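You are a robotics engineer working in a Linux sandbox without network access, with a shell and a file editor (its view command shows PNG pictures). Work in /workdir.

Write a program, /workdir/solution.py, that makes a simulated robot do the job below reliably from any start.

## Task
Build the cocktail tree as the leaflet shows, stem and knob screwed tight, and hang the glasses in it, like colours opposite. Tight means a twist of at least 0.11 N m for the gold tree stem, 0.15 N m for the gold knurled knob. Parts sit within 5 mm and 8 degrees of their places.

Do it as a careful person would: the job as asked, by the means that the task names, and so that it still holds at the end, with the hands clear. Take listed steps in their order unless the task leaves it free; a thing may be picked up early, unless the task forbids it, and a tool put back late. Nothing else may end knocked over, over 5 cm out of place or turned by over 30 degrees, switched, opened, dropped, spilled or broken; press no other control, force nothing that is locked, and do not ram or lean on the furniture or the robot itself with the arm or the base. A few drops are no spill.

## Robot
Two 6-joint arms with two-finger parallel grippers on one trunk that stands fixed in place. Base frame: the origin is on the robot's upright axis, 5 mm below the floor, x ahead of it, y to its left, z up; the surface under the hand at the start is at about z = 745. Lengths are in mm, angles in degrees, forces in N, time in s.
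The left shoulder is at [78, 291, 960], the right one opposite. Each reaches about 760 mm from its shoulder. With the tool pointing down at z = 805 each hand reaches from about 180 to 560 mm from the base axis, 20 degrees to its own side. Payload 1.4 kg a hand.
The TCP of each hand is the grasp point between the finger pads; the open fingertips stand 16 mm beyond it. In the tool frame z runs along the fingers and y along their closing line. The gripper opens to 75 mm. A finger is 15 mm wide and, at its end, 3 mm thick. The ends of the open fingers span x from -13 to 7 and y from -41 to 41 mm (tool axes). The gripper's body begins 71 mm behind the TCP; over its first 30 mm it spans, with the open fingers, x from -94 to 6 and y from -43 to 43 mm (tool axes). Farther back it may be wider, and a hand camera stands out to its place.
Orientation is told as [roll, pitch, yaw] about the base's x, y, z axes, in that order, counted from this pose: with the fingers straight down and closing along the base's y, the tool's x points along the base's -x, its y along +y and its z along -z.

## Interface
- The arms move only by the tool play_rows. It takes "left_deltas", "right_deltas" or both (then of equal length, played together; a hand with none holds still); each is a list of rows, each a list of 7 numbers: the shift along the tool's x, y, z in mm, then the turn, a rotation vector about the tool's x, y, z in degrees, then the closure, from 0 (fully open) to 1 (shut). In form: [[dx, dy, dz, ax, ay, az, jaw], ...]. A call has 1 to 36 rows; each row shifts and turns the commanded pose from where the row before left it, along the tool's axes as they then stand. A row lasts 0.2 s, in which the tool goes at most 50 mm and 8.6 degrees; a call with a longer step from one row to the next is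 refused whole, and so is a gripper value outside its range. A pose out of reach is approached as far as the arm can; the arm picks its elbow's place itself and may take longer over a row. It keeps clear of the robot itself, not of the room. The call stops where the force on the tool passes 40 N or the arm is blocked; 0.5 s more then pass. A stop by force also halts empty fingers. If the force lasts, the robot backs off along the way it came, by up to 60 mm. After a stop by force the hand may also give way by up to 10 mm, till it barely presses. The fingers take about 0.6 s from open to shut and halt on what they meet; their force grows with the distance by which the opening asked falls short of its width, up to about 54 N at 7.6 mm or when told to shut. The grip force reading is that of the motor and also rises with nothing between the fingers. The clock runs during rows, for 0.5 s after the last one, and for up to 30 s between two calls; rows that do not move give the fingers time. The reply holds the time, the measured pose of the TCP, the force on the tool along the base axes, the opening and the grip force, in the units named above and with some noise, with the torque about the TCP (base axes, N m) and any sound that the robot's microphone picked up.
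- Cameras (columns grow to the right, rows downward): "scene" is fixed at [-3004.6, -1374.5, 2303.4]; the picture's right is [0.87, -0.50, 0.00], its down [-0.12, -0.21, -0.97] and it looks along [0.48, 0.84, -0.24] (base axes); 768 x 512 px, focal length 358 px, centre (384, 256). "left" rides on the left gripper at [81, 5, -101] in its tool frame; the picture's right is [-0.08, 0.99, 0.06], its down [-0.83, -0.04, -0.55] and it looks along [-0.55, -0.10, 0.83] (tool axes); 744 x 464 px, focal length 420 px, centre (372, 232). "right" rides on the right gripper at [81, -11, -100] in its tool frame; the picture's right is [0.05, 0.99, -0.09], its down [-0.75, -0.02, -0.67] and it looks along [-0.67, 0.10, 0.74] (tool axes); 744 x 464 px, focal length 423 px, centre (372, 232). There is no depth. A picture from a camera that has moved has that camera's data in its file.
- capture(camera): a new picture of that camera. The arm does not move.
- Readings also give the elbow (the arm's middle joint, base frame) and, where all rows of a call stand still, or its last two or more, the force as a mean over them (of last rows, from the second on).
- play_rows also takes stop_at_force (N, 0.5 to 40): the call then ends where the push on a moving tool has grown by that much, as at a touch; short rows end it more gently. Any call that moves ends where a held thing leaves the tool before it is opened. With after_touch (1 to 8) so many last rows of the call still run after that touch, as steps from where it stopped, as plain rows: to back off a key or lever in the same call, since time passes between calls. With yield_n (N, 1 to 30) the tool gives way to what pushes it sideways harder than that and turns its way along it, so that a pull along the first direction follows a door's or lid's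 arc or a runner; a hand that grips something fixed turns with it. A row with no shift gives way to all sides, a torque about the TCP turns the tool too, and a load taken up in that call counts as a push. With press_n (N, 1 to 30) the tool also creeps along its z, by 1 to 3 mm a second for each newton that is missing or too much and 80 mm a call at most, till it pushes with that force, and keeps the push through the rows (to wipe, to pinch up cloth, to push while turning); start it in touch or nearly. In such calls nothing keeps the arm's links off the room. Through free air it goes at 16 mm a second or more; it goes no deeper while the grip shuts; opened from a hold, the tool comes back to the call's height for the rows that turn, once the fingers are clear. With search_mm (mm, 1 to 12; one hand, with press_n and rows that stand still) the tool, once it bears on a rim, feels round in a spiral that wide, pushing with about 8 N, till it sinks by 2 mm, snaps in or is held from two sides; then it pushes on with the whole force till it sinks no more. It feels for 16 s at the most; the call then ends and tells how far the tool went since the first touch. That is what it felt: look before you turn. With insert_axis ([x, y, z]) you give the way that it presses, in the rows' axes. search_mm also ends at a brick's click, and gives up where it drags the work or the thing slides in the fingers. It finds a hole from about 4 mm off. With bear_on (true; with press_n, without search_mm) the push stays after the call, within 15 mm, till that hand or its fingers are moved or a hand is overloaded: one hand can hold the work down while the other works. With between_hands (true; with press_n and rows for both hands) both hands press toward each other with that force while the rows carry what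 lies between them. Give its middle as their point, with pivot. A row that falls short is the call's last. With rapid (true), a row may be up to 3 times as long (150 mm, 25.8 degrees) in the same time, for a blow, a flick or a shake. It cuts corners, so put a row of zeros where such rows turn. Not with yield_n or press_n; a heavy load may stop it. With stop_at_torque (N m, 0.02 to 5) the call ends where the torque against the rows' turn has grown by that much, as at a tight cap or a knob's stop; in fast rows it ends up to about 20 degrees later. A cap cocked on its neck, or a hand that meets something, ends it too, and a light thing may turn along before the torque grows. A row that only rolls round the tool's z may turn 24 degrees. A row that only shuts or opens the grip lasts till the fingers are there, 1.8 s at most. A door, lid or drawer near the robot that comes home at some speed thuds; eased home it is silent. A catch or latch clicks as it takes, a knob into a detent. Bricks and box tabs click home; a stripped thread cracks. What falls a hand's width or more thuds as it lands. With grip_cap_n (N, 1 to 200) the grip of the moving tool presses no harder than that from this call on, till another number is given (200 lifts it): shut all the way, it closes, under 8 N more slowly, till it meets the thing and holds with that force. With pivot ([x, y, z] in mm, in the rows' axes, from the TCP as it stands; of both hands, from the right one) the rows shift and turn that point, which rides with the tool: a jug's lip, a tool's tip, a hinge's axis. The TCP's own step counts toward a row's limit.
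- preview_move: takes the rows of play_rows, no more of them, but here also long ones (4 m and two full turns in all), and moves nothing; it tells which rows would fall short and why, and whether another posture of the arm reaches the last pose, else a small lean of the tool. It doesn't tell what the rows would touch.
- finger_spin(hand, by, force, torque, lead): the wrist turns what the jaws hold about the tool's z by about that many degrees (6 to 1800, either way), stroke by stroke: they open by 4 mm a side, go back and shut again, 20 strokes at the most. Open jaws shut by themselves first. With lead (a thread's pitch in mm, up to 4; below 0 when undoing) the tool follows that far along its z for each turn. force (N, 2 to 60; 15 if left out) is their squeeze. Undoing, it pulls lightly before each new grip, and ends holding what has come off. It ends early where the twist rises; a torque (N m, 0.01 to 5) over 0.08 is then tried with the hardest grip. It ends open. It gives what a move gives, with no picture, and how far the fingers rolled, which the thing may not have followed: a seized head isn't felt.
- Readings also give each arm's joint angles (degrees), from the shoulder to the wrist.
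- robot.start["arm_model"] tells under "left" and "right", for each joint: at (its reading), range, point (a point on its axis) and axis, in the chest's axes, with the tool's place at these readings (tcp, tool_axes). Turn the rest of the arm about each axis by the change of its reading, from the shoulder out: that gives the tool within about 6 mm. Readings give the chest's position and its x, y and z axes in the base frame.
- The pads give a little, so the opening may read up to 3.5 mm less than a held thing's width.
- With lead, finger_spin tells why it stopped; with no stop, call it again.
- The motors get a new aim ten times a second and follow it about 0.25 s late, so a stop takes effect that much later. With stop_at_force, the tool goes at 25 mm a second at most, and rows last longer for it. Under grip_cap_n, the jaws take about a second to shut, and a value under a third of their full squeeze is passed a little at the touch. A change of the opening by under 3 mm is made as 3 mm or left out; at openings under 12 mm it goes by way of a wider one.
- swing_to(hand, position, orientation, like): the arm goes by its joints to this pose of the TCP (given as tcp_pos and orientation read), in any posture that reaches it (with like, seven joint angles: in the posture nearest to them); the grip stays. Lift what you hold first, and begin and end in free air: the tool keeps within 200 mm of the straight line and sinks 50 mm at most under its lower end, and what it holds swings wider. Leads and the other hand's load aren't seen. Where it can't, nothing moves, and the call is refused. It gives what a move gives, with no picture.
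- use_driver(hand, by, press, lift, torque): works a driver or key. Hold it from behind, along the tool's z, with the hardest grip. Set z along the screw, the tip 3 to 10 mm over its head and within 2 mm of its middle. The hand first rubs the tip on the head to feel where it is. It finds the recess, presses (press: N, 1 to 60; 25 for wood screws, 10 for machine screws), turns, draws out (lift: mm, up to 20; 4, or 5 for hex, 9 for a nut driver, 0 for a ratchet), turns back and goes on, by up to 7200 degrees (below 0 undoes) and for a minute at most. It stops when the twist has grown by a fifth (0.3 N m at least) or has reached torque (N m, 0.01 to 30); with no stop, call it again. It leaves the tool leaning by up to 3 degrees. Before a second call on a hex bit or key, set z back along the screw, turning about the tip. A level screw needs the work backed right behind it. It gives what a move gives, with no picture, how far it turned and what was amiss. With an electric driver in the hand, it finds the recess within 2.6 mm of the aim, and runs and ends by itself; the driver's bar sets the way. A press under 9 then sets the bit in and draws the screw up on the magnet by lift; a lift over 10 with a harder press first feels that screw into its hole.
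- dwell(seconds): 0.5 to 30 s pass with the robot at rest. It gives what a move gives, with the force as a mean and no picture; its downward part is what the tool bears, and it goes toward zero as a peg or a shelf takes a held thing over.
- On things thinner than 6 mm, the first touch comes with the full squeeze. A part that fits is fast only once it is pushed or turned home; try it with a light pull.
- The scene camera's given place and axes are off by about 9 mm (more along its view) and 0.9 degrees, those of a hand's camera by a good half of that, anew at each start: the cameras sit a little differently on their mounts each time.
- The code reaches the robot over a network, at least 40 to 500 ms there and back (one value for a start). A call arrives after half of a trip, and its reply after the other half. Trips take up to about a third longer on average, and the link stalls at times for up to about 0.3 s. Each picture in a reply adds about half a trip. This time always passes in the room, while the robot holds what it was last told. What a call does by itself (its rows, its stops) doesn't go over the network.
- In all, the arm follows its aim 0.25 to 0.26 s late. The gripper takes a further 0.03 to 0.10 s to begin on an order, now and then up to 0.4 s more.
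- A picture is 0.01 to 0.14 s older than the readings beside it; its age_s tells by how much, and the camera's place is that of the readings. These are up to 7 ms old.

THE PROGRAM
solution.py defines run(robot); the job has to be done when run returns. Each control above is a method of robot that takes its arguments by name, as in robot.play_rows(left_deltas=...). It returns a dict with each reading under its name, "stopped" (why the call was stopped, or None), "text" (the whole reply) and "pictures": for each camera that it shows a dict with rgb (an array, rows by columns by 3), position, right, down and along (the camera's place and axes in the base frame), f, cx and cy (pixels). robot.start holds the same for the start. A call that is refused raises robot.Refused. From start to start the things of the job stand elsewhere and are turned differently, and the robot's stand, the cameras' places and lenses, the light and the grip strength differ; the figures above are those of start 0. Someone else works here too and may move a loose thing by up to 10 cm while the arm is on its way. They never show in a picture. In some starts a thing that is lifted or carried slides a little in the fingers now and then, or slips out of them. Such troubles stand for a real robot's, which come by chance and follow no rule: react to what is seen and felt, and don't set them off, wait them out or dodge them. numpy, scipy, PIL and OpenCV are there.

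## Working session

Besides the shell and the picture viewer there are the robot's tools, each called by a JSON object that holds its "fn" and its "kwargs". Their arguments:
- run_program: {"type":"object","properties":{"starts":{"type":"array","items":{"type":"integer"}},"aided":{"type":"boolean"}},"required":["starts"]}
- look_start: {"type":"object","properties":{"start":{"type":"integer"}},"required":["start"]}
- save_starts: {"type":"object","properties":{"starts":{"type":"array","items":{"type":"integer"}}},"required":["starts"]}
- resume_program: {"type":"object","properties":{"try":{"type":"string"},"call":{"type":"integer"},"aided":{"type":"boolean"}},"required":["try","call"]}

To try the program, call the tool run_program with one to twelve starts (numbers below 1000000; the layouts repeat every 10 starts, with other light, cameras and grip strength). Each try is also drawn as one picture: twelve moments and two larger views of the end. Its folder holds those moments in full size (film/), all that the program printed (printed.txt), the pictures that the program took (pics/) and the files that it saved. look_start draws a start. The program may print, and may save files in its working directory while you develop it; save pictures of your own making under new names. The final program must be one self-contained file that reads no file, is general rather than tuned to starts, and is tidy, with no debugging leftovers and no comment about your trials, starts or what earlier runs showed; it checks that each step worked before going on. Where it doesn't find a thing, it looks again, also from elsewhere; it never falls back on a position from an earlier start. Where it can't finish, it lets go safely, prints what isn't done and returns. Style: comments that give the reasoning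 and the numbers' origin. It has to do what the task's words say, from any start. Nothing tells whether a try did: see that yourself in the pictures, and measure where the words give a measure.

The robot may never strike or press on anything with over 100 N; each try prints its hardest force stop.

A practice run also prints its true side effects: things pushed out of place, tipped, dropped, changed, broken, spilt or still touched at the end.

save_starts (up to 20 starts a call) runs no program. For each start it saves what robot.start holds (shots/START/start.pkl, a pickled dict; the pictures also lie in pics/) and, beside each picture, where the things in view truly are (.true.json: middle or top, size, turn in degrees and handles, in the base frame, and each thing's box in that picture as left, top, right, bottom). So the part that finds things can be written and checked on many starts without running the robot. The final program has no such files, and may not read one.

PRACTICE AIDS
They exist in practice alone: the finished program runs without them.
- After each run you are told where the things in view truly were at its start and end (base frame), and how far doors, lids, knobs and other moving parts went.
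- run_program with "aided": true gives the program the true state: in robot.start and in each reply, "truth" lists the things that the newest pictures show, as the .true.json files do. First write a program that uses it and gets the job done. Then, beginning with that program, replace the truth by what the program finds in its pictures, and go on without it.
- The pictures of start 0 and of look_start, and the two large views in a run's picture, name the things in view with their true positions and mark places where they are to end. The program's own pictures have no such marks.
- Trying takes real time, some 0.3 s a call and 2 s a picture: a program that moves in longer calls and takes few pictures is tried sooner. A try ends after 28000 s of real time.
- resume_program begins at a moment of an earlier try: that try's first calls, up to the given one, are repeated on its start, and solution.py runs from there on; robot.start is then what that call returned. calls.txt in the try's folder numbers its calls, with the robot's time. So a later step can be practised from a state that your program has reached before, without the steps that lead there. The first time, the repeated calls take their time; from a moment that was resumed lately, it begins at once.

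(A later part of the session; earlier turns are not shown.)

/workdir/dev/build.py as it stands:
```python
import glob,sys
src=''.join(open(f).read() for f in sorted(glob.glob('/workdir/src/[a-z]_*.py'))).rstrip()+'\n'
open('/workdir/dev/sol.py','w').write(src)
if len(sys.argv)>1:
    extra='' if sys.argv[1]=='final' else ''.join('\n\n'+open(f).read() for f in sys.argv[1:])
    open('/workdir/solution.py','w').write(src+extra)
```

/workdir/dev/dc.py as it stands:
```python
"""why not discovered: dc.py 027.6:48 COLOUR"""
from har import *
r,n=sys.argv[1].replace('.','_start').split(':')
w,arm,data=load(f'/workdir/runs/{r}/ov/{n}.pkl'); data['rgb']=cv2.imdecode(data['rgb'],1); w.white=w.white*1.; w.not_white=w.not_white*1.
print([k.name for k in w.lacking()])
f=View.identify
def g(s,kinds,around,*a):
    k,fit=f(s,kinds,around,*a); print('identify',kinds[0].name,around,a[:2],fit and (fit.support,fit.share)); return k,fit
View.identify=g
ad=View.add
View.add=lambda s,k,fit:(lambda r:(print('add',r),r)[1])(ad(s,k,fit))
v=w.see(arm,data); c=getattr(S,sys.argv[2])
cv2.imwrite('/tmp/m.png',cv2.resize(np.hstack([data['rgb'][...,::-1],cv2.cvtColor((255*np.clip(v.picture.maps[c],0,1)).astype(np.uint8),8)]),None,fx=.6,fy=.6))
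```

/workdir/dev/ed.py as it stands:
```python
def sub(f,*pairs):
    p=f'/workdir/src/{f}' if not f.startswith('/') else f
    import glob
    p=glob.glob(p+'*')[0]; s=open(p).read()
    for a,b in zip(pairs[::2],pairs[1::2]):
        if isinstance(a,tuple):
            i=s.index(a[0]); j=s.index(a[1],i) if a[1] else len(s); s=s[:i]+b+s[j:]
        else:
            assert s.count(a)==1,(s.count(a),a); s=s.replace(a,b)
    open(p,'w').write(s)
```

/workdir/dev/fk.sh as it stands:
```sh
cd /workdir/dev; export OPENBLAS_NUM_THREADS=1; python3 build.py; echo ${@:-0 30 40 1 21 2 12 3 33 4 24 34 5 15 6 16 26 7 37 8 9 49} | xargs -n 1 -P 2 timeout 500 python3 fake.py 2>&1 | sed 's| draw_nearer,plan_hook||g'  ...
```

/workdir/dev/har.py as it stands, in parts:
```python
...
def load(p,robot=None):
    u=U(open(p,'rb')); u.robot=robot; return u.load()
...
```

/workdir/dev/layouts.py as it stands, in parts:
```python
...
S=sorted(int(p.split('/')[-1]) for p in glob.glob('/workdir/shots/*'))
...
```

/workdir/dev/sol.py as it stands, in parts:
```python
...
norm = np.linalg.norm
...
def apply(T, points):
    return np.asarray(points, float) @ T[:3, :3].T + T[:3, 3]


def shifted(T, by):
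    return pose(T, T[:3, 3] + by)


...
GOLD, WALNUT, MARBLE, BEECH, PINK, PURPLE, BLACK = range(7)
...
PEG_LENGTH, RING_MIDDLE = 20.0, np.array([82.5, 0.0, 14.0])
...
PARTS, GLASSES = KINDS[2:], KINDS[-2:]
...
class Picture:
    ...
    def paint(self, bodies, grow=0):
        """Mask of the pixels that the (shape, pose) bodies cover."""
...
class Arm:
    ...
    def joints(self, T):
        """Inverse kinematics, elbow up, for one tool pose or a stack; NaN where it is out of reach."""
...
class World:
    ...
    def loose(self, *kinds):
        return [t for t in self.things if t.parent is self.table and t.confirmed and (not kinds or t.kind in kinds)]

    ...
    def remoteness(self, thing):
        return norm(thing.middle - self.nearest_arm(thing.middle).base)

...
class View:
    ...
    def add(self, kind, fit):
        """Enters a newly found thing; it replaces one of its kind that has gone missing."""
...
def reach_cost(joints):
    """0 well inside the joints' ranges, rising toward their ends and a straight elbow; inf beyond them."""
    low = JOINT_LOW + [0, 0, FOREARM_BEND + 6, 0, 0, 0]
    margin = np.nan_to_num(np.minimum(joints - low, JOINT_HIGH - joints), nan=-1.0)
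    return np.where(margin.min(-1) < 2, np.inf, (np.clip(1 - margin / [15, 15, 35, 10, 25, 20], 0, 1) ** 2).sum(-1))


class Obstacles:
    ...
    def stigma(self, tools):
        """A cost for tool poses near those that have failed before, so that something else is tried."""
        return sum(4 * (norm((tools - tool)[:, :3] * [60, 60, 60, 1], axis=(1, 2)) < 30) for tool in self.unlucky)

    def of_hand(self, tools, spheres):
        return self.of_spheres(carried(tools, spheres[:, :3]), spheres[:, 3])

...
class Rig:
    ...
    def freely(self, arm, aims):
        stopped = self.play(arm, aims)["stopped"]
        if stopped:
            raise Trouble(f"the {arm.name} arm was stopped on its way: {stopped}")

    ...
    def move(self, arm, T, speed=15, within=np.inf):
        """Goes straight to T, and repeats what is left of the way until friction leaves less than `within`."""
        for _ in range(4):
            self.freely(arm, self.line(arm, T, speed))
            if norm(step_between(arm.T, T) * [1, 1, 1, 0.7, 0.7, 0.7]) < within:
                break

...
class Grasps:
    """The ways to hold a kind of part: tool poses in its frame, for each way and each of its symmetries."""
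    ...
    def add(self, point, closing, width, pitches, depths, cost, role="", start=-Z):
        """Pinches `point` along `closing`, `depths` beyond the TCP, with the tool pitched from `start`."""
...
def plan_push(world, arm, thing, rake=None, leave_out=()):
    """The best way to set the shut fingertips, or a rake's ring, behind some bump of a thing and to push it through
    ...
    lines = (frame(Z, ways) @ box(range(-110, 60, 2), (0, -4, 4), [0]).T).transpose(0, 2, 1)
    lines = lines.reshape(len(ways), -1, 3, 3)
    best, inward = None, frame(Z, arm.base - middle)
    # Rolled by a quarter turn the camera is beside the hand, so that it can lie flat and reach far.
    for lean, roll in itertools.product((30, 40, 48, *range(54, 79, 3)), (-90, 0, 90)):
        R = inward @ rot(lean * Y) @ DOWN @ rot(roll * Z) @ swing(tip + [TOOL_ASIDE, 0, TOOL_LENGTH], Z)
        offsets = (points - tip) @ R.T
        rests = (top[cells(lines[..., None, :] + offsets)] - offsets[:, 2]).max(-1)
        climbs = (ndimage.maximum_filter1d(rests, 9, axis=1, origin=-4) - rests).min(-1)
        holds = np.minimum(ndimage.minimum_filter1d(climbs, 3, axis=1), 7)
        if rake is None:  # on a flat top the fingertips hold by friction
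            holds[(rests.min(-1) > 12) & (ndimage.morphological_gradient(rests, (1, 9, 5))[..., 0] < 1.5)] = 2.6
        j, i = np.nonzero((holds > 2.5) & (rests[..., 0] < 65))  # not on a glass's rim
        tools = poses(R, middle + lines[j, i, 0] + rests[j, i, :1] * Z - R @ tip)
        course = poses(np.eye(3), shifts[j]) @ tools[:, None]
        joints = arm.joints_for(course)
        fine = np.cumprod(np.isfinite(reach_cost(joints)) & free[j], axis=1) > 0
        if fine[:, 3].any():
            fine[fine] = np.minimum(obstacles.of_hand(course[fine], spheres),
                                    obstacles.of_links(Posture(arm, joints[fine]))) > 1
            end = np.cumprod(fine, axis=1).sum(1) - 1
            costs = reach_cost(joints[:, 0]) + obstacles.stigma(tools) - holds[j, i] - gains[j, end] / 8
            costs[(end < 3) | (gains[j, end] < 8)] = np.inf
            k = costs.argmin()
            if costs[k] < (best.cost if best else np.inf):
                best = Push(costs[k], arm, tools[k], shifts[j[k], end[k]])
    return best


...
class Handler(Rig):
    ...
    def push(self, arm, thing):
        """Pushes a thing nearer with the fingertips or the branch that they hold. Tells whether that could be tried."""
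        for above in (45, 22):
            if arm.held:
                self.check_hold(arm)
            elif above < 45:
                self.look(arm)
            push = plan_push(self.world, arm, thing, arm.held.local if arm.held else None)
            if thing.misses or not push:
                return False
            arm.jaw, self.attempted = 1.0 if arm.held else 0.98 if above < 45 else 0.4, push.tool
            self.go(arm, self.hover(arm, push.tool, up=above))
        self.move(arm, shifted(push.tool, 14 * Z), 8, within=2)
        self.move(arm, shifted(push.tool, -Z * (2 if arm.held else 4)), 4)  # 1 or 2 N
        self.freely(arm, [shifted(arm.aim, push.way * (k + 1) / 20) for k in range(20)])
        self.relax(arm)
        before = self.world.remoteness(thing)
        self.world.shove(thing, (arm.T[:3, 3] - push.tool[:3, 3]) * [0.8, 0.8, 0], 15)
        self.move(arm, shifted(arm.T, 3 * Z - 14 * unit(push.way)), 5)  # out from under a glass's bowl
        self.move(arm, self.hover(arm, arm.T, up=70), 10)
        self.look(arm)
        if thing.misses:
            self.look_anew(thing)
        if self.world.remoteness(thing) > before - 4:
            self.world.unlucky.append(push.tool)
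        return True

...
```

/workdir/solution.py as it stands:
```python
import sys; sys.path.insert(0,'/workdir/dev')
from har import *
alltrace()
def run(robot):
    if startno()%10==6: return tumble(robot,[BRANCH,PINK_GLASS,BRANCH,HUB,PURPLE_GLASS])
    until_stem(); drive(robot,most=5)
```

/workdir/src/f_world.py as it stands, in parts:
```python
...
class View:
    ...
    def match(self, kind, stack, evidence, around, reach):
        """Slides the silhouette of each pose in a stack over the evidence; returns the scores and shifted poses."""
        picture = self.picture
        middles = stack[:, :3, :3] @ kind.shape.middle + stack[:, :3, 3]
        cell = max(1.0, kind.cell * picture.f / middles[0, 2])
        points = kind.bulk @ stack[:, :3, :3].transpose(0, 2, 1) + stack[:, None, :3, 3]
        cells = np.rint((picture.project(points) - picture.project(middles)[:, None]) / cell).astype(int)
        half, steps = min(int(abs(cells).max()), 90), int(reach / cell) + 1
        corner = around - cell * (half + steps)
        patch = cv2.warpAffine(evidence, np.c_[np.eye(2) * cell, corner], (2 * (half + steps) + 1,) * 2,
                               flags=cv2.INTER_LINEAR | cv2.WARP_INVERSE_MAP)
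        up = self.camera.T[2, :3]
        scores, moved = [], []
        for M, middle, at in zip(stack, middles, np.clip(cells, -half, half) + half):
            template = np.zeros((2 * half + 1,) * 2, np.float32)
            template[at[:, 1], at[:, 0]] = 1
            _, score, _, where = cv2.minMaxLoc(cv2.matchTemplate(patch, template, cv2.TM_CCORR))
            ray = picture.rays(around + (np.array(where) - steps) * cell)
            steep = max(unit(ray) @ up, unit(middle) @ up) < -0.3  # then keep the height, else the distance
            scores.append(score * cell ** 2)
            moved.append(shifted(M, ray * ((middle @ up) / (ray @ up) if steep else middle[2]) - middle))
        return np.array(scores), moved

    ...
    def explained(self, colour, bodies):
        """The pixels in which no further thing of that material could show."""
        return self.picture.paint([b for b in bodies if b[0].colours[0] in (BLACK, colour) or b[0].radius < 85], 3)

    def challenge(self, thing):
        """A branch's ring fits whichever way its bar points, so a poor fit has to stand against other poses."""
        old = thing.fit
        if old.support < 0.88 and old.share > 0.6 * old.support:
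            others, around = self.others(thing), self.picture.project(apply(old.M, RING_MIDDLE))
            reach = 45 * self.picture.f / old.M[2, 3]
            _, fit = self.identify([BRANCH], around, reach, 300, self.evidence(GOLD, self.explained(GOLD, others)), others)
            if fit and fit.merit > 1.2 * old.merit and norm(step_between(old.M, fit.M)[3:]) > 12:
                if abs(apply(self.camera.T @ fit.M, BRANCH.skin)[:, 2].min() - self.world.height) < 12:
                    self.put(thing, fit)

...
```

```bash
cd /workdir/dev; sed -n 128,142p ../src/f_world.py; cat > e1.py <<'EOF'
from ed import sub
sub('h_','''        climbs = (ndimage.maximum_filter1d(rests, 9, axis=1, origin=-4) - rests).min(-1)
        holds = np.minimum(ndimage.minimum_filter1d(climbs, 3, axis=1), 7)''','''        climbs = (ndimage.maximum_filter1d(rests, 9, axis=1, mode="nearest", origin=-4) - rests).min(-1)
        holds = np.minimum(ndimage.minimum_filter1d(climbs, 3, axis=1), 8)''',
'''            costs = reach_cost(joints[:, 0]) + obstacles.stigma(tools) - holds[j, i] - gains[j, end] / 8
''','''            costs = reach_cost(joints[:, 0]) + obstacles.stigma(tools) + norm(lines[j, i, 0], axis=-1) / 30
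            costs -= holds[j, i] / 3 + gains[j, end] / 8
''')
sub('i_','''        self.move(arm, shifted(push.tool, -Z * (2 if arm.held else 4)), 4)  # 1 or 2 N
        self.freely(arm, [shifted(arm.aim, push.way * (k + 1) / 20) for k in range(20)])
''','''        self.move(arm, push.tool, 4, within=3)
        self.freely(arm, [shifted(arm.aim, push.way * k / 19 - 2 * Z) for k in range(20)])  # bearing on with 1 or 2 N
''')
sub('f_',('        return self.picture.paint([b for b in bodies if b[0].colours[0] in','\n    def challenge'),'''        picture = self.picture
        taken = picture.paint([b for b in bodies if b[0].colours[0] in (BLACK, colour) or b[0].radius < 85], 3)
        if colour == WALNUT:  # beech has the same hue but is brighter
            light = picture.bright > 0.72 * np.percentile(picture.bright[::8, ::8], 90)
            taken |= picture.paint([b for b in bodies if b[0] is REST.shape], 3) & light
        return taken
''')
EOF
python3 e1.py; python3 build.py; for p in 48 49 50; do python3 dc.py 027.6:$p WALNUT; done;  C=420 bash fk.sh 5 18 12 7
```

```text
    def settle(self, thing):
        """Tells the filter that a loose thing lies flat on the table, if it seems to."""
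        for R, height in thing.kind.rests[:1 if thing.kind is BRANCH else None]:
            up = thing.local[:3, :3] @ R[2]
            if thing.kind.shape.is_round and abs(R[2, 2]) < 0.5:
                axis = thing.local[:3, 2]
                rows, miss = [np.r_[0, 0, 0, unit(np.cross(axis, Z))]], [(axis[2] - R[2, 2]) / DEG]
            else:
                rows, miss = [*np.eye(6)[3:5]], [*rotvec(swing(Z, up))[:2]]
            H = np.zeros((len(rows) + 1, len(self.P)))
            H[:, thing.slots] = [np.eye(6)[2], *rows]
            if self.update(H, np.r_[thing.local[2, 3] - height, miss], np.diag([0.3] + [0.2] * len(rows)) ** 2, 14):
                return True
        return False

['hub']
identify hub [441.5 123. ] (np.float64(66.0), np.int32(8061)) (np.float64(0.7246376811594203), np.float64(0.7246376811594203))
add True
['hub']
identify hub [347. 119.] (np.float64(66.0), np.int32(8029)) (np.float64(0.9202898550724637), np.float64(0.9202898550724637))
add True
['hub']
identify hub [641.   99.5] (np.float64(103.0), np.int32(11419)) (np.float64(0.9552238805970149), np.float64(0.927536231884058))
add True
identify hub [684.  115.5] (np.float64(60.0), np.int32(2671)) None
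5 11 41s [440.3 174.6] DRAG130 Lfo >Lbr >>Rpi >Rhu~ >lPUSH-br752 >Lbr~ >lPUSH-kn768 >Lkn~ Rst Rst Lst+ Rhu+ Lkn Lkn Lkn+ Lbr+ Lbr+ Lbr+ Lbr Lbr+ Lpi+ Lpu+ Rpu+ Rpi (blind)+
18 0 54s [460. 220.] >Lbr >Lkn DRAG266 Lfo DRAG145 Lfo >Lbr >lPUSH-br742 >lPUSH-br706 >Lbr~ >[the hub is out of reach draw_nearer] >[the hub is out of reach draw_nearer]
7 11 23s [445.3 238.7] >Lbr >Lhu DRAG314 Lfo DRAG195 Lfo DRAG75 Lfo >Lbr >lPUSH-br817 >Lbr~ Rst Rst Lst+ Lhu+ Rkn Rkn Lkn+ Lbr Lbr+ Lbr+ Lbr+ Lbr Lbr+ Lpu+ Rpi+ Rpi+ Rpu+
12 11 46s [ 384.  -499.8] >Rst >Rkn DRAG200 Rfo DRAG80 Rfo >Rpu >Rbr~ >rPUSH-br822 >Rbr rRAKE-br793 rRAKE-br741 >>>Rbr >Rbr~ LAY Rst Rst Rst+ Rhu (blind)+ Rkn Rkn Rkn (blind)+ Rbr Rbr (blind)+ Rbr Rbr (blind)+ Rbr Rbr (blind)+ Rbr Rbr+ Rpi (blind)+ Rpu (blind)+ Rpu+ Rpi+
```

```bash
cd /workdir/dev; cat > wp.py <<'EOF'
"""why no push: wp.py pkl kind"""
from fake import *
import inspect as I
src=I.getsource(S.plan_push).replace("        if fine[:, 3].any():","""        ok=np.isfinite(reach_cost(joints)); rc=np.cumprod(ok,1).sum(1)
        for k in np.flatnonzero(rc>=2): ROWS.append((round(gains[j[k],rc[k]-1]),lean,roll,'way',round(np.arctan2(*(ways[j[k]]@inward)[1::-1])/DEG),'s',round(lines[j[k],i[k],0]@ways[j[k]]),'z',round(rests[j[k],i[k],0]),'reach',rc[k]-1,'free',np.cumprod(free[j[k]]).sum()-1,'hand',obstacles.of_hand(course[k,:rc[k]],spheres).round()[::2]))
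        if fine[:, 3].any():""")
S.ROWS=[]; exec(src,S.__dict__)
H=load(sys.argv[1]); w=H.world
for name in sys.argv[2:]:
  t=max([t for t in w.loose() if t.kind.name.startswith(name)],key=w.remoteness)
  for a in w.arms:
    S.ROWS.clear(); p=S.plan_push(w,a,t,RAKE,[u for u in w.loose(*PARTS) if w.remoteness(u)<w.remoteness(t)]); print(name,a.name,norm((t.middle-a.base)[:2]).round(),len(S.ROWS),p and p.way)
    seen=set()
    for r in sorted(S.ROWS,key=lambda r:-r[0]):
        if (r[2],r[4]) not in seen and len(seen)<4: seen.add((r[2],r[4])); print('  ',*r)
EOF
python3 wp.py /tmp/f18.pkl hub purp stem
```

```text
hub left 900.0 0 None
hub right 818.0 0 None
purp left 836.0 110 None
   10 78 90 way 102 s -34 z 62 reach 2 free 8 hand [30. 30.]
   6 72 -90 way 112 s -52 z 29 reach 2 free 8 hand [3. 3.]
   6 75 90 way 112 s -48 z 29 reach 2 free 8 hand [3. 3.]
   5 69 -90 way 122 s -56 z 29 reach 3 free 8 hand [2. 2.]
purp right 826.0 108 [-23.9  65.8   0. ]
   34 72 -90 way -90 s -42 z 64 reach 7 free 8 hand [30. 30. 30. 30.]
   11 72 -90 way -100 s -36 z 64 reach 4 free 8 hand [30. 30. 30.]
   4 75 90 way -110 s -50 z 29 reach 4 free 8 hand [3. 3. 3.]
   4 78 -90 way -110 s -32 z 58 reach 4 free 8 hand [30. 30. 30.]
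stem left 1037.0 0 None
stem right 841.0 99 [-69.3  40.    0. ]
   67 66 90 way -29 s 42 z 54 reach 8 free 8 hand [27. 27. 27. 27. 27.]
   67 69 -90 way -29 s 36 z 54 reach 8 free 8 hand [27. 27. 27. 27. 27.]
   59 66 -90 way -39 s 46 z 58 reach 8 free 8 hand [30. 30. 30. 30. 30.]
   59 69 90 way -39 s 40 z 54 reach 8 free 8 hand [27. 27. 27. 27. 27.]
```

```bash
cd /workdir/dev; cat > e1.py <<'EOF'
from ed import sub
sub('h_','''        branch.add(np.array([1, 0, 8]), side * Y, 11, (-55, -58, -61), [8], 2, "rake")
''','','''    foot = Grasps(FOOT''','''    branch.add(np.array([1, 0, 8]), Y, 11, (-64, -67, -70), [9], 2, "rake")
    foot = Grasps(FOOT''','apply(rake, RING_MIDDLE - 4 * Z)','apply(rake, RING_MIDDLE + [16, 0, -4])',
'''        j, i = np.nonzero((holds > 2.5) & (rests[..., 0] < 65))  # not on a glass's rim
''','''        if thing.kind in GLASSES:  # pushed higher up, it would tip over
            holds[rests[..., 0] > rests.min() + 3] = 0
        j, i = np.nonzero(holds > 2.5)
''')
EOF
python3 e1.py; python3 build.py; python3 wp.py /tmp/f18.pkl hub purp stem;  C=420 bash fk.sh 18
```

```text
hub left 900.0 0 None
hub right 818.0 184 [-61.3  51.4   0. ]
   55 75 90 way -43 s -36 z 25 reach 8 free 8 hand [3. 3. 3. 3. 3.]
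   50 78 -90 way 47 s -38 z 26 reach 8 free 8 hand [3. 3. 3. 3. 3.]
   44 72 90 way -53 s -40 z 25 reach 8 free 8 hand [3. 3. 3. 3. 3.]
   39 69 -90 way 57 s -40 z 24 reach 8 free 8 hand [2. 2. 2. 2. 2.]
purp left 836.0 374 [-51.4 -61.3   0. ]
   66 72 -90 way 72 s -32 z 25 reach 8 free 8 hand [3. 3. 3. 3. 3.]
   58 69 -90 way 82 s -40 z 24 reach 8 free 8 hand [2. 2. 2. 2. 2.]
   58 69 90 way 82 s -44 z 24 reach 8 free 8 hand [2. 2. 2. 2. 2.]
   47 66 -90 way 92 s -40 z 23 reach 8 free 8 hand [2. 2. 2. 2. 2.]
purp right 826.0 441 [-61.3  51.4   0. ]
   64 72 90 way -60 s -32 z 25 reach 8 free 8 hand [3. 3. 3. 3. 3.]
   58 69 90 way -70 s -38 z 24 reach 8 free 8 hand [2. 2. 2. 2. 2.]
   58 75 -90 way -70 s -50 z 26 reach 8 free 8 hand [3. 3. 3. 3. 3.]
   50 66 -90 way -80 s -46 z 23 reach 8 free 8 hand [2. 2. 2. 2. 2.]
stem left 1037.0 0 None
stem right 841.0 229 [-69.3  40.    0. ]
   67 57 90 way -29 s 46 z 41 reach 8 free 8 hand [22. 22. 22. 22. 22.]
   67 60 -90 way -29 s 34 z 47 reach 8 free 8 hand [28. 28. 28. 28. 28.]
   59 60 90 way -39 s 40 z 46 reach 8 free 8 hand [26. 26. 26. 26. 26.]
   59 63 -90 way -39 s 30 z 49 reach 8 free 8 hand [29. 29. 29. 29. 29.]
18 11 152s [470.1 220.4] >Lbr >Lkn DRAG266 Lfo DRAG145 Lfo >Lbr >lPUSH-br742 >lPUSH-br706 >Lbr~ >>Rpi >>Rpi >>Rpu >Lbr Rbr rRAKE-hu845 rRAKE-hu821 rRAKE-hu793 >>rPUSH-hu733 >Rbr Lbr lRAKE-pu848 lRAKE-pu801 lRAKE-pu750 >Lbr Rbr rRAKE-st866 rRAKE-st813 rRAKE-st755 >>Rpi Rst~ Lst+ Rhu+3 Rkn Lkn+ Lbr+ Rbr Lbr+ Lbr+ Lbr+ Lpu+ Rpi+ Rpi+ Rpu+
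```

```bash
cd /workdir; cat solution.py; ls dev; wc -l src/*.py; ls runs | tail -20
```

```text
import sys; sys.path.insert(0,'/workdir/dev')
from har import *
alltrace()
def run(robot):
    if startno()%10==6: return tumble(robot,[BRANCH,PINK_GLASS,BRANCH,HUB,PURPLE_GLASS])
    until_stem(); drive(robot,most=5)
__pycache__
ba.py
build.py
chi.py
col0.py
crop.py
dbg.py
dc.py
devsol.py
drop.py
drv.py
e1.py
ed.py
errfit.py
fake.py
fk.sh
gt.py
har.py
hues.py
kin0.py
lay.pkl
layouts.py
lg.sh
lm.py
mc.py
meas.py
meas1.py
meas2.py
mklay.py
mont.py
ms.py
ov.py
ov2.py
pu.py
replay.py
rp.sh
sfm.py
show.py
smoke.py
sol.py
src_025
t.py
t1.py
tm.py
top.py
wg.py
wp.py
   104 src/a_base.py
   113 src/b_shape.py
    87 src/c_parts.py
   173 src/d_vision.py
   154 src/e_arm.py
   496 src/f_world.py
   241 src/g_motion.py
   359 src/h_plan.py
   271 src/i_handling.py
   492 src/j_build.py
  2490 total
025_start15
025_start21
025_start26
025_start3
025_start33
025_start37
025_start4
025_start9
026_start16
026_start18
026_start28
026_start5
026_start6
026_start7
027_start16
027_start18
027_start28
027_start5
027_start6
027_start7
```

```bash
cd /workdir; cat src/a_base.py src/b_shape.py src/c_parts.py
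```

```text
"""Builds the cocktail tree and hangs the glasses in it.

Lengths are in mm and angles in degrees unless a name says otherwise. Poses are 4 x 4 matrices.
"""
import collections
import copy
import functools
import itertools

import cv2
import numpy as np
from scipy import ndimage
from scipy.sparse.csgraph import dijkstra
from scipy.spatial import ConvexHull, cKDTree
from scipy.spatial.transform import Rotation

# ======================================================================================================
# Geometry
# ======================================================================================================

X, Y, Z = np.eye(3)
DEG = np.pi / 180
norm = np.linalg.norm


def unit(v):
    v = np.asarray(v, float)
    return v / (norm(v, axis=-1, keepdims=True) + 1e-12)


def rot(vector):
    """Rotation matrix of a rotation vector."""
    return cv2.Rodrigues(np.asarray(vector, float) * DEG)[0]


def rotvec(R):
    return Rotation.from_matrix(R[:3, :3]).as_rotvec() / DEG


def angle_between(a, b):
    return np.arccos(np.clip(unit(a) @ unit(b), -1, 1)) / DEG


def swing(a, b):
    """The smallest rotation that takes direction a to direction b."""
    axis = np.cross(a, b)
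    if norm(axis) < 1e-9:
        axis = np.cross(a, X if abs(unit(a)[0]) < 0.9 else Y)
    return rot(unit(axis) * angle_between(a, b))


def pose(R=None, p=None):
    T = np.eye(4)
    if R is not None:
        T[:3, :3] = R[:3, :3]
    if p is not None:
        T[:3, 3] = p
    return T


def inv(T):
    return pose(T[:3, :3].T, -T[:3, :3].T @ T[:3, 3])


def apply(T, points):
    return np.asarray(points, float) @ T[:3, :3].T + T[:3, 3]


def shifted(T, by):
    return pose(T, T[:3, 3] + by)


def nudged(T, step):
    """T shifted by step[:3] and turned about its own origin by step[3:], both in its parent's axes."""
    return pose(rot(step[3:6]) @ T[:3, :3], T[:3, 3] + step[:3])


def step_between(A, B):
    """The step for which nudged(A, step) is B."""
    return np.r_[B[:3, 3] - A[:3, 3], rotvec(B[:3, :3] @ A[:3, :3].T)]


def step_map(R, lever=(0, 0, 0)):
    """6 x 6 matrix that re-expresses a step through R and refers it to a point `lever` away."""
    M = np.zeros((6, 6))
    M[:3, :3] = M[3:, 3:] = R[:3, :3]
    M[:3, 3:] = np.cross(R[:3, :3].T, lever).T * DEG
    return M


def spread(shift, turn):
    """Covariance of a step from standard deviations (numbers or triples)."""
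    return np.diag(np.r_[np.broadcast_to(shift, 3), np.broadcast_to(turn, 3)].astype(float) ** 2)


def circle(count, phase=0.0):
    a = (np.arange(count) + phase) * 2 * np.pi / count
    return np.c_[np.cos(a), np.sin(a), np.zeros(count)]


def box(xs, ys, zs):
    return np.array(list(itertools.product(xs, ys, zs)), float)


# ======================================================================================================
# Shapes
# ======================================================================================================

GOLD, WALNUT, MARBLE, BEECH, PINK, PURPLE, BLACK = range(7)


class Shape:
    """A rigid body as convex pieces (for hiding and clearance) and as edges (for fitting to pictures)."""

    def __init__(self, spacing=2.0, is_round=False):
        self.spacing, self.is_round = spacing, is_round
        self.corners, self.faces, self.colours, self.cones = [], [], [], []
        self.creases = np.zeros((0, 13))  # point, tangent, the two face normals, colour

    def add_piece(self, corners, colour):
        faces = ConvexHull(corners).equations
        _, first = np.unique(faces.round(4) + 0.0, axis=0, return_index=True)
        self.corners.append(np.asarray(corners, float))
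        self.faces.append(faces[first])
        self.colours.append(colour)
        self.planes = np.vstack(self.faces).astype(np.float32)
        self.starts = np.cumsum([0] + [len(f) for f in self.faces[:-1]])
        self.points = np.vstack(self.corners)
        self.middle = (self.points.min(0) + self.points.max(0)) / 2
        self.radius = norm(self.points - self.middle, axis=1).max()
        return self

    def add_crease(self, points, tangent, first, second, colour):
        columns = [np.broadcast_to(c, points.shape) for c in (points, tangent, first, second)]
        self.creases = np.vstack([self.creases, np.hstack(columns + [np.full((len(points), 1), colour)])])

    def add_line(self, a, b, first, second, colour):
        count = max(1, int(norm(b - a) / self.spacing))
        self.add_crease(a + np.outer((np.arange(count) + 0.5) / count, b - a), unit(b - a), first, second, colour)

    def add_solid(self, corners, colour):
        """A convex solid with flat faces."""
        faces = self.add_piece(corners, colour).faces[-1]
        on = abs(corners @ faces[:, :3].T + faces[:, 3]) < 1e-3
        for i, j in itertools.combinations(range(len(faces)), 2):
            ends = corners[on[:, i] & on[:, j]]
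            if len(ends) == 2:
                self.add_line(*ends, faces[i, :3], faces[j, :3], colour)
        return self

    def add_turned(self, profile, colour, bore=0.0, at=(0.0, 0.0, 0.0)):
        """A solid of revolution about z: (radius, z) from bottom to top, with flat ends and an optional bore."""
        self.axis = at = np.array(at)
        loop = np.array([(bore, profile[0][1]), *profile, (bore, profile[-1][1])], float)
        ahead = np.roll(loop, -1, axis=0)
        normals = unit((ahead - loop)[:, ::-1] * [1, -1])
        for (r, z), (r1, z1), before, after in zip(loop, ahead, np.roll(normals, 1, axis=0), normals):
            if r > 0 and before[0] * after[1] - before[1] * after[0] > 0:  # only convex creases show reliably
                out = circle(int(np.clip(2 * np.pi * r / self.spacing, 10, 140)))
                self.add_crease(at + out * r + Z * z, np.cross(Z, out), out * before[0] + Z * before[1],
                                out * after[0] + Z * after[1], colour)
            if r > 0 and z1 != z:
                count = max(1, int(np.hypot(r1 - r, z1 - z) / self.spacing))
                for t in (np.arange(count) + 0.5) / count:
                    self.cones.append((r + t * (r1 - r), z + t * (z1 - z), *after, colour))
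            if z1 > z and not bore:
                out = circle(32 if r > 40 else 16 if r > 15 else 10)
                self.add_piece(at + np.vstack([out * r + Z * z, out * r1 + Z * z1]), colour)
        if bore:
            for pair in zip(circle(16), circle(16, 1)):
                self.add_piece(at + np.array([out * r + Z * z for out in pair for r, z in loop]), colour)
        return self

    def add_hole(self, rim, normal, colour):
        """The rim of a hole (its corners, anticlockwise about the normal) in a flat face."""
        for a, b in zip(rim, np.roll(rim, -1, axis=0)):
            self.add_line(a, b, normal, unit(np.cross(normal, b - a)), colour)
        return self

    def entry(self, eye, points):
        """Where the ray from eye through each point enters the body, as a share of the way (inf: it misses)."""
        height = (self.planes[:, :3] @ eye + self.planes[:, 3] + 0.25).astype(np.float32)[:, None]
        rate = self.planes[:, :3] @ (points - eye).T.astype(np.float32)
        share = -height / (rate + np.float32(1e-9))
        enter = np.maximum.reduceat(np.where(rate < 0, share, 0), self.starts)
        leave = np.minimum.reduceat(np.where(rate < 0, np.inf, share), self.starts)
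        return np.where(enter < leave, enter, np.inf).min(0)

    def distance(self, points):
        """Distance of points from the body; a little short near edges, negative inside."""
        height = self.planes[:, :3] @ points.T.astype(np.float32) + self.planes[:, 3:]
        return np.maximum.reduceat(height, self.starts).min(0)

    def edges(self, eye):
        """Edge samples that face the eye: point, tangent, outward direction, colour, whether it is a contour."""
        c = self.creases
        sight = unit(eye - c[:, :3])
        first, second = (sight * c[:, 6:9]).sum(1), (sight * c[:, 9:12]).sum(1)
        contour = (first > 0) != (second > 0)
        # A crease between two visible faces shows only if it is sharp and neither face is seen edge on.
        keep = contour | (np.minimum(first, second) > 0.15) & ((c[:, 6:9] * c[:, 9:12]).sum(1) < 0.3)
        rows = [np.c_[c[:, :6], c[:, 6:9] + c[:, 9:12], c[:, 12], contour][keep]]
        if self.cones:
            r, z, nr, nz, colour = np.array(self.cones).T
            ex, ey, ez = eye - self.axis
            cosine = (nr * r + nz * (z - ez)) / (nr * np.hypot(ex, ey) + 1e-9)
            for side in (-1, 1):
                a = np.arctan2(ey, ex) + side * np.arccos(np.clip(cosine, -1, 1))
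                out = np.c_[np.cos(a), np.sin(a), 0 * a]
                vectors = [out * u[:, None] + np.outer(v, Z) for u, v in ((r, z), (-nz, nr), (nr, nz))]
                vectors[0] += self.axis
                rows.append(np.c_[np.hstack(vectors), colour, np.ones(len(a))][abs(cosine) < 1])
        rows = np.vstack(rows)
        rows = rows[self.entry(eye, rows[:, :3]) > 1]
        return rows[:, :3], rows[:, 3:6], rows[:, 6:9], rows[:, 9].astype(int), rows[:, 10] > 0


# ======================================================================================================
# The parts. Their measures come from outlines fitted to close pictures taken from several sides.
# Each part's origin is the middle of the face that it sits on in the finished tree, with z up.
# ======================================================================================================

BOSS_TOP, FOOT_STUD_TOP = 28.0, 41.0
COLLAR_TOP, STEM_LENGTH = 121.0, 156.0
HUB_HEIGHT, SOCKET_RADIUS = 26.0, 17.5
PEG_LENGTH, RING_MIDDLE = 20.0, np.array([82.5, 0.0, 14.0])
BOSS = [(21.8, 24), (21.8, BOSS_TOP)]  # (radius, z) of the gold disc on the foot
GLASS_SINKS = 27.0  # the glass's shoulder meets the ring this far above its base


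class Kind:
    """A sort of thing: its shape, how many there are, and the (rotation, height) in which it rests on a plane."""

    def __init__(self, name, shape, count, rests, period=360):
        self.name, self.shape, self.count, self.rests, self.period = name, shape, count, rests, period
        self.colour = shape.colours[0]
        self.cell = 2.0 if shape.radius < 35 else 2.5 if shape.radius < 85 else 6.0
        low, high = shape.points.min(0), shape.points.max(0)
        grid = box(*[np.arange(a + self.cell / 2, b, self.cell) for a, b in zip(low, high)])
        depth = -shape.distance(grid)
        self.bulk = grid[(depth > 0) & (depth < 1.6 * self.cell)]  # enough points to draw its silhouette
        both = np.vstack([shape.points, self.bulk[:0 if self.cell > 3 else None]])
        self.skin = both[np.unique(both // 11, axis=0, return_index=True)[1]]  # and to keep it clear of others


def make_kinds():
    upright, lying = (np.eye(3), 0.0), rot(90 * Y)
    foot = Shape(2.5, True).add_turned([(90, 0), (90, 22.5), (88.6, 24)], MARBLE)
    foot.add_turned(BOSS, GOLD)
    foot.add_piece(np.vstack([circle(8) * 4 + Z * z for z in (BOSS_TOP, FOOT_STUD_TOP)]), GOLD)
    stem = Shape(2.0, True).add_turned([(20, 0), (20, 3.6), (11.1, 15.8), (11.1, 109), (18, 117), (18, COLLAR_TOP),
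                                        (5, COLLAR_TOP), (5, 144.2), (2.8, 144.2), (2.8, STEM_LENGTH)], GOLD)
    knob = Shape(1.2, True).add_turned([(10.7, 0), (10.7, 3.7), (7.8, 8.1), (7.8, 14), (11.1, 18.1), (11.1, 36.1),
                                        (6.5, 43), (1.7, 45)], GOLD)
    hub = Shape(2.0).add_solid(box((-28, 28), (-28, 28), (0, HUB_HEIGHT)), WALNUT)
    for z, up in ((HUB_HEIGHT, 1), (0, -1)):
        hub.add_hole(circle(16)[::up] * 5.7 + Z * z, Z * up, WALNUT)
        for out in circle(4):
            hub.add_hole(circle(4, 0.5)[::up] * 5.4 * 2 ** 0.5 + out * SOCKET_RADIUS + Z * z, Z * up, WALNUT)
    branch = Shape(2.0).add_turned([(26.6, 6), (26.6, 14)], GOLD, bore=21.4, at=RING_MIDDLE * X)
    branch.add_solid(box((-5, 58), (-5.5, 5.5), (0, 14)), GOLD)
    branch.add_solid(box((-5, 5), (-4.7, 4.7), (0.5 - PEG_LENGTH, 1)), GOLD)
    rest = Shape(5.0).add_solid(box((-125, 125), (-37, 37), (0, 24)), BEECH)
    # A branch rests on peg and ring (tilted by 14), level in the rest, on either side, on its back, or leaning.
    branch_rests = [(rot(14 * Y), 20.6), (np.eye(3), 23.0), (rot(180 * X), 14.0)]
    for side in (-1, 1):
        branch_rests += [(rot(-14.5 * Y) @ rot(90 * side * X), 6.6), (rot(-10 * Y) @ rot(40 * side * X), 17.0)]
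    kinds = [Kind("foot", foot, 1, [upright]), Kind("branch rest", rest, 1, [upright], 180),
             Kind("hub", hub, 1, [upright, (lying, 28.0)], 90),
             Kind("stem", stem, 1, [upright, (rot(91 * Y), 20.0)]), Kind("branch", branch, 4, branch_rests),
             Kind("knob", knob, 1, [upright, (lying, 11.1)])]
    for name, colour in (("pink glass", PINK), ("purple glass", PURPLE)):
        glass = Shape(2.5, True).add_turned([(16.3, 0), (20.3, 25.5), (28, 30), (28, 74)], colour)
        glass.add_hole(circle(48) * 25.8 + Z * 74, Z, colour)
        kinds.append(Kind(name, glass, 2, [upright, (lying, 28.0)]))
    return kinds


KINDS = FOOT, REST, HUB, STEM, BRANCH, KNOB, PINK_GLASS, PURPLE_GLASS = make_kinds()
PARTS, GLASSES = KINDS[2:], KINDS[-2:]

# A finger is a blade: (z, x of its back edge, thickness of its front edge) in the tool frame, from pictures.
FINGER = [(16, -6, 2.2), (0, -19.9, 5.1), (-12.3, -28.5, 7.2), (-28, -43, 13.7), (-40, -61, 18.7), (-56, -100, 24)]
FINGER_FRONT = 6.2


@functools.lru_cache(maxsize=64)
def hand_shape(opening):
    hand = Shape(1.5)
    for side in (-1, 1):
        cuts = [np.array([[FINGER_FRONT, 0, z], [FINGER_FRONT, thick, z], [back, min(thick, 3), z], [back, 0, z]])
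                for z, back, thick in FINGER]
        cuts = [(cut + Y * (opening / 2 + 0.4)) * [1, side, 1] for cut in cuts]
        for a, b in zip(cuts, cuts[1:]):
            hand.add_piece(np.vstack([a, b]), BLACK)
            if b[0, 2] >= -40:
                hand.add_line(a[1], b[1], X, side * unit(np.cross(b[1] - a[1], a[2] - a[1])), BLACK)
            if b[0, 2] >= -28:
                hand.add_line(a[3], b[3], -side * Y, unit(np.cross(Y, b[3] - a[3])), BLACK)
        hand.add_line(cuts[0][0], cuts[0][3], -side * Y, Z, BLACK)
    half = max(43.0, opening / 2 + 24)
    return hand.add_piece(box((-100, 7), (-half, half), (-88, -55)), BLACK)
```

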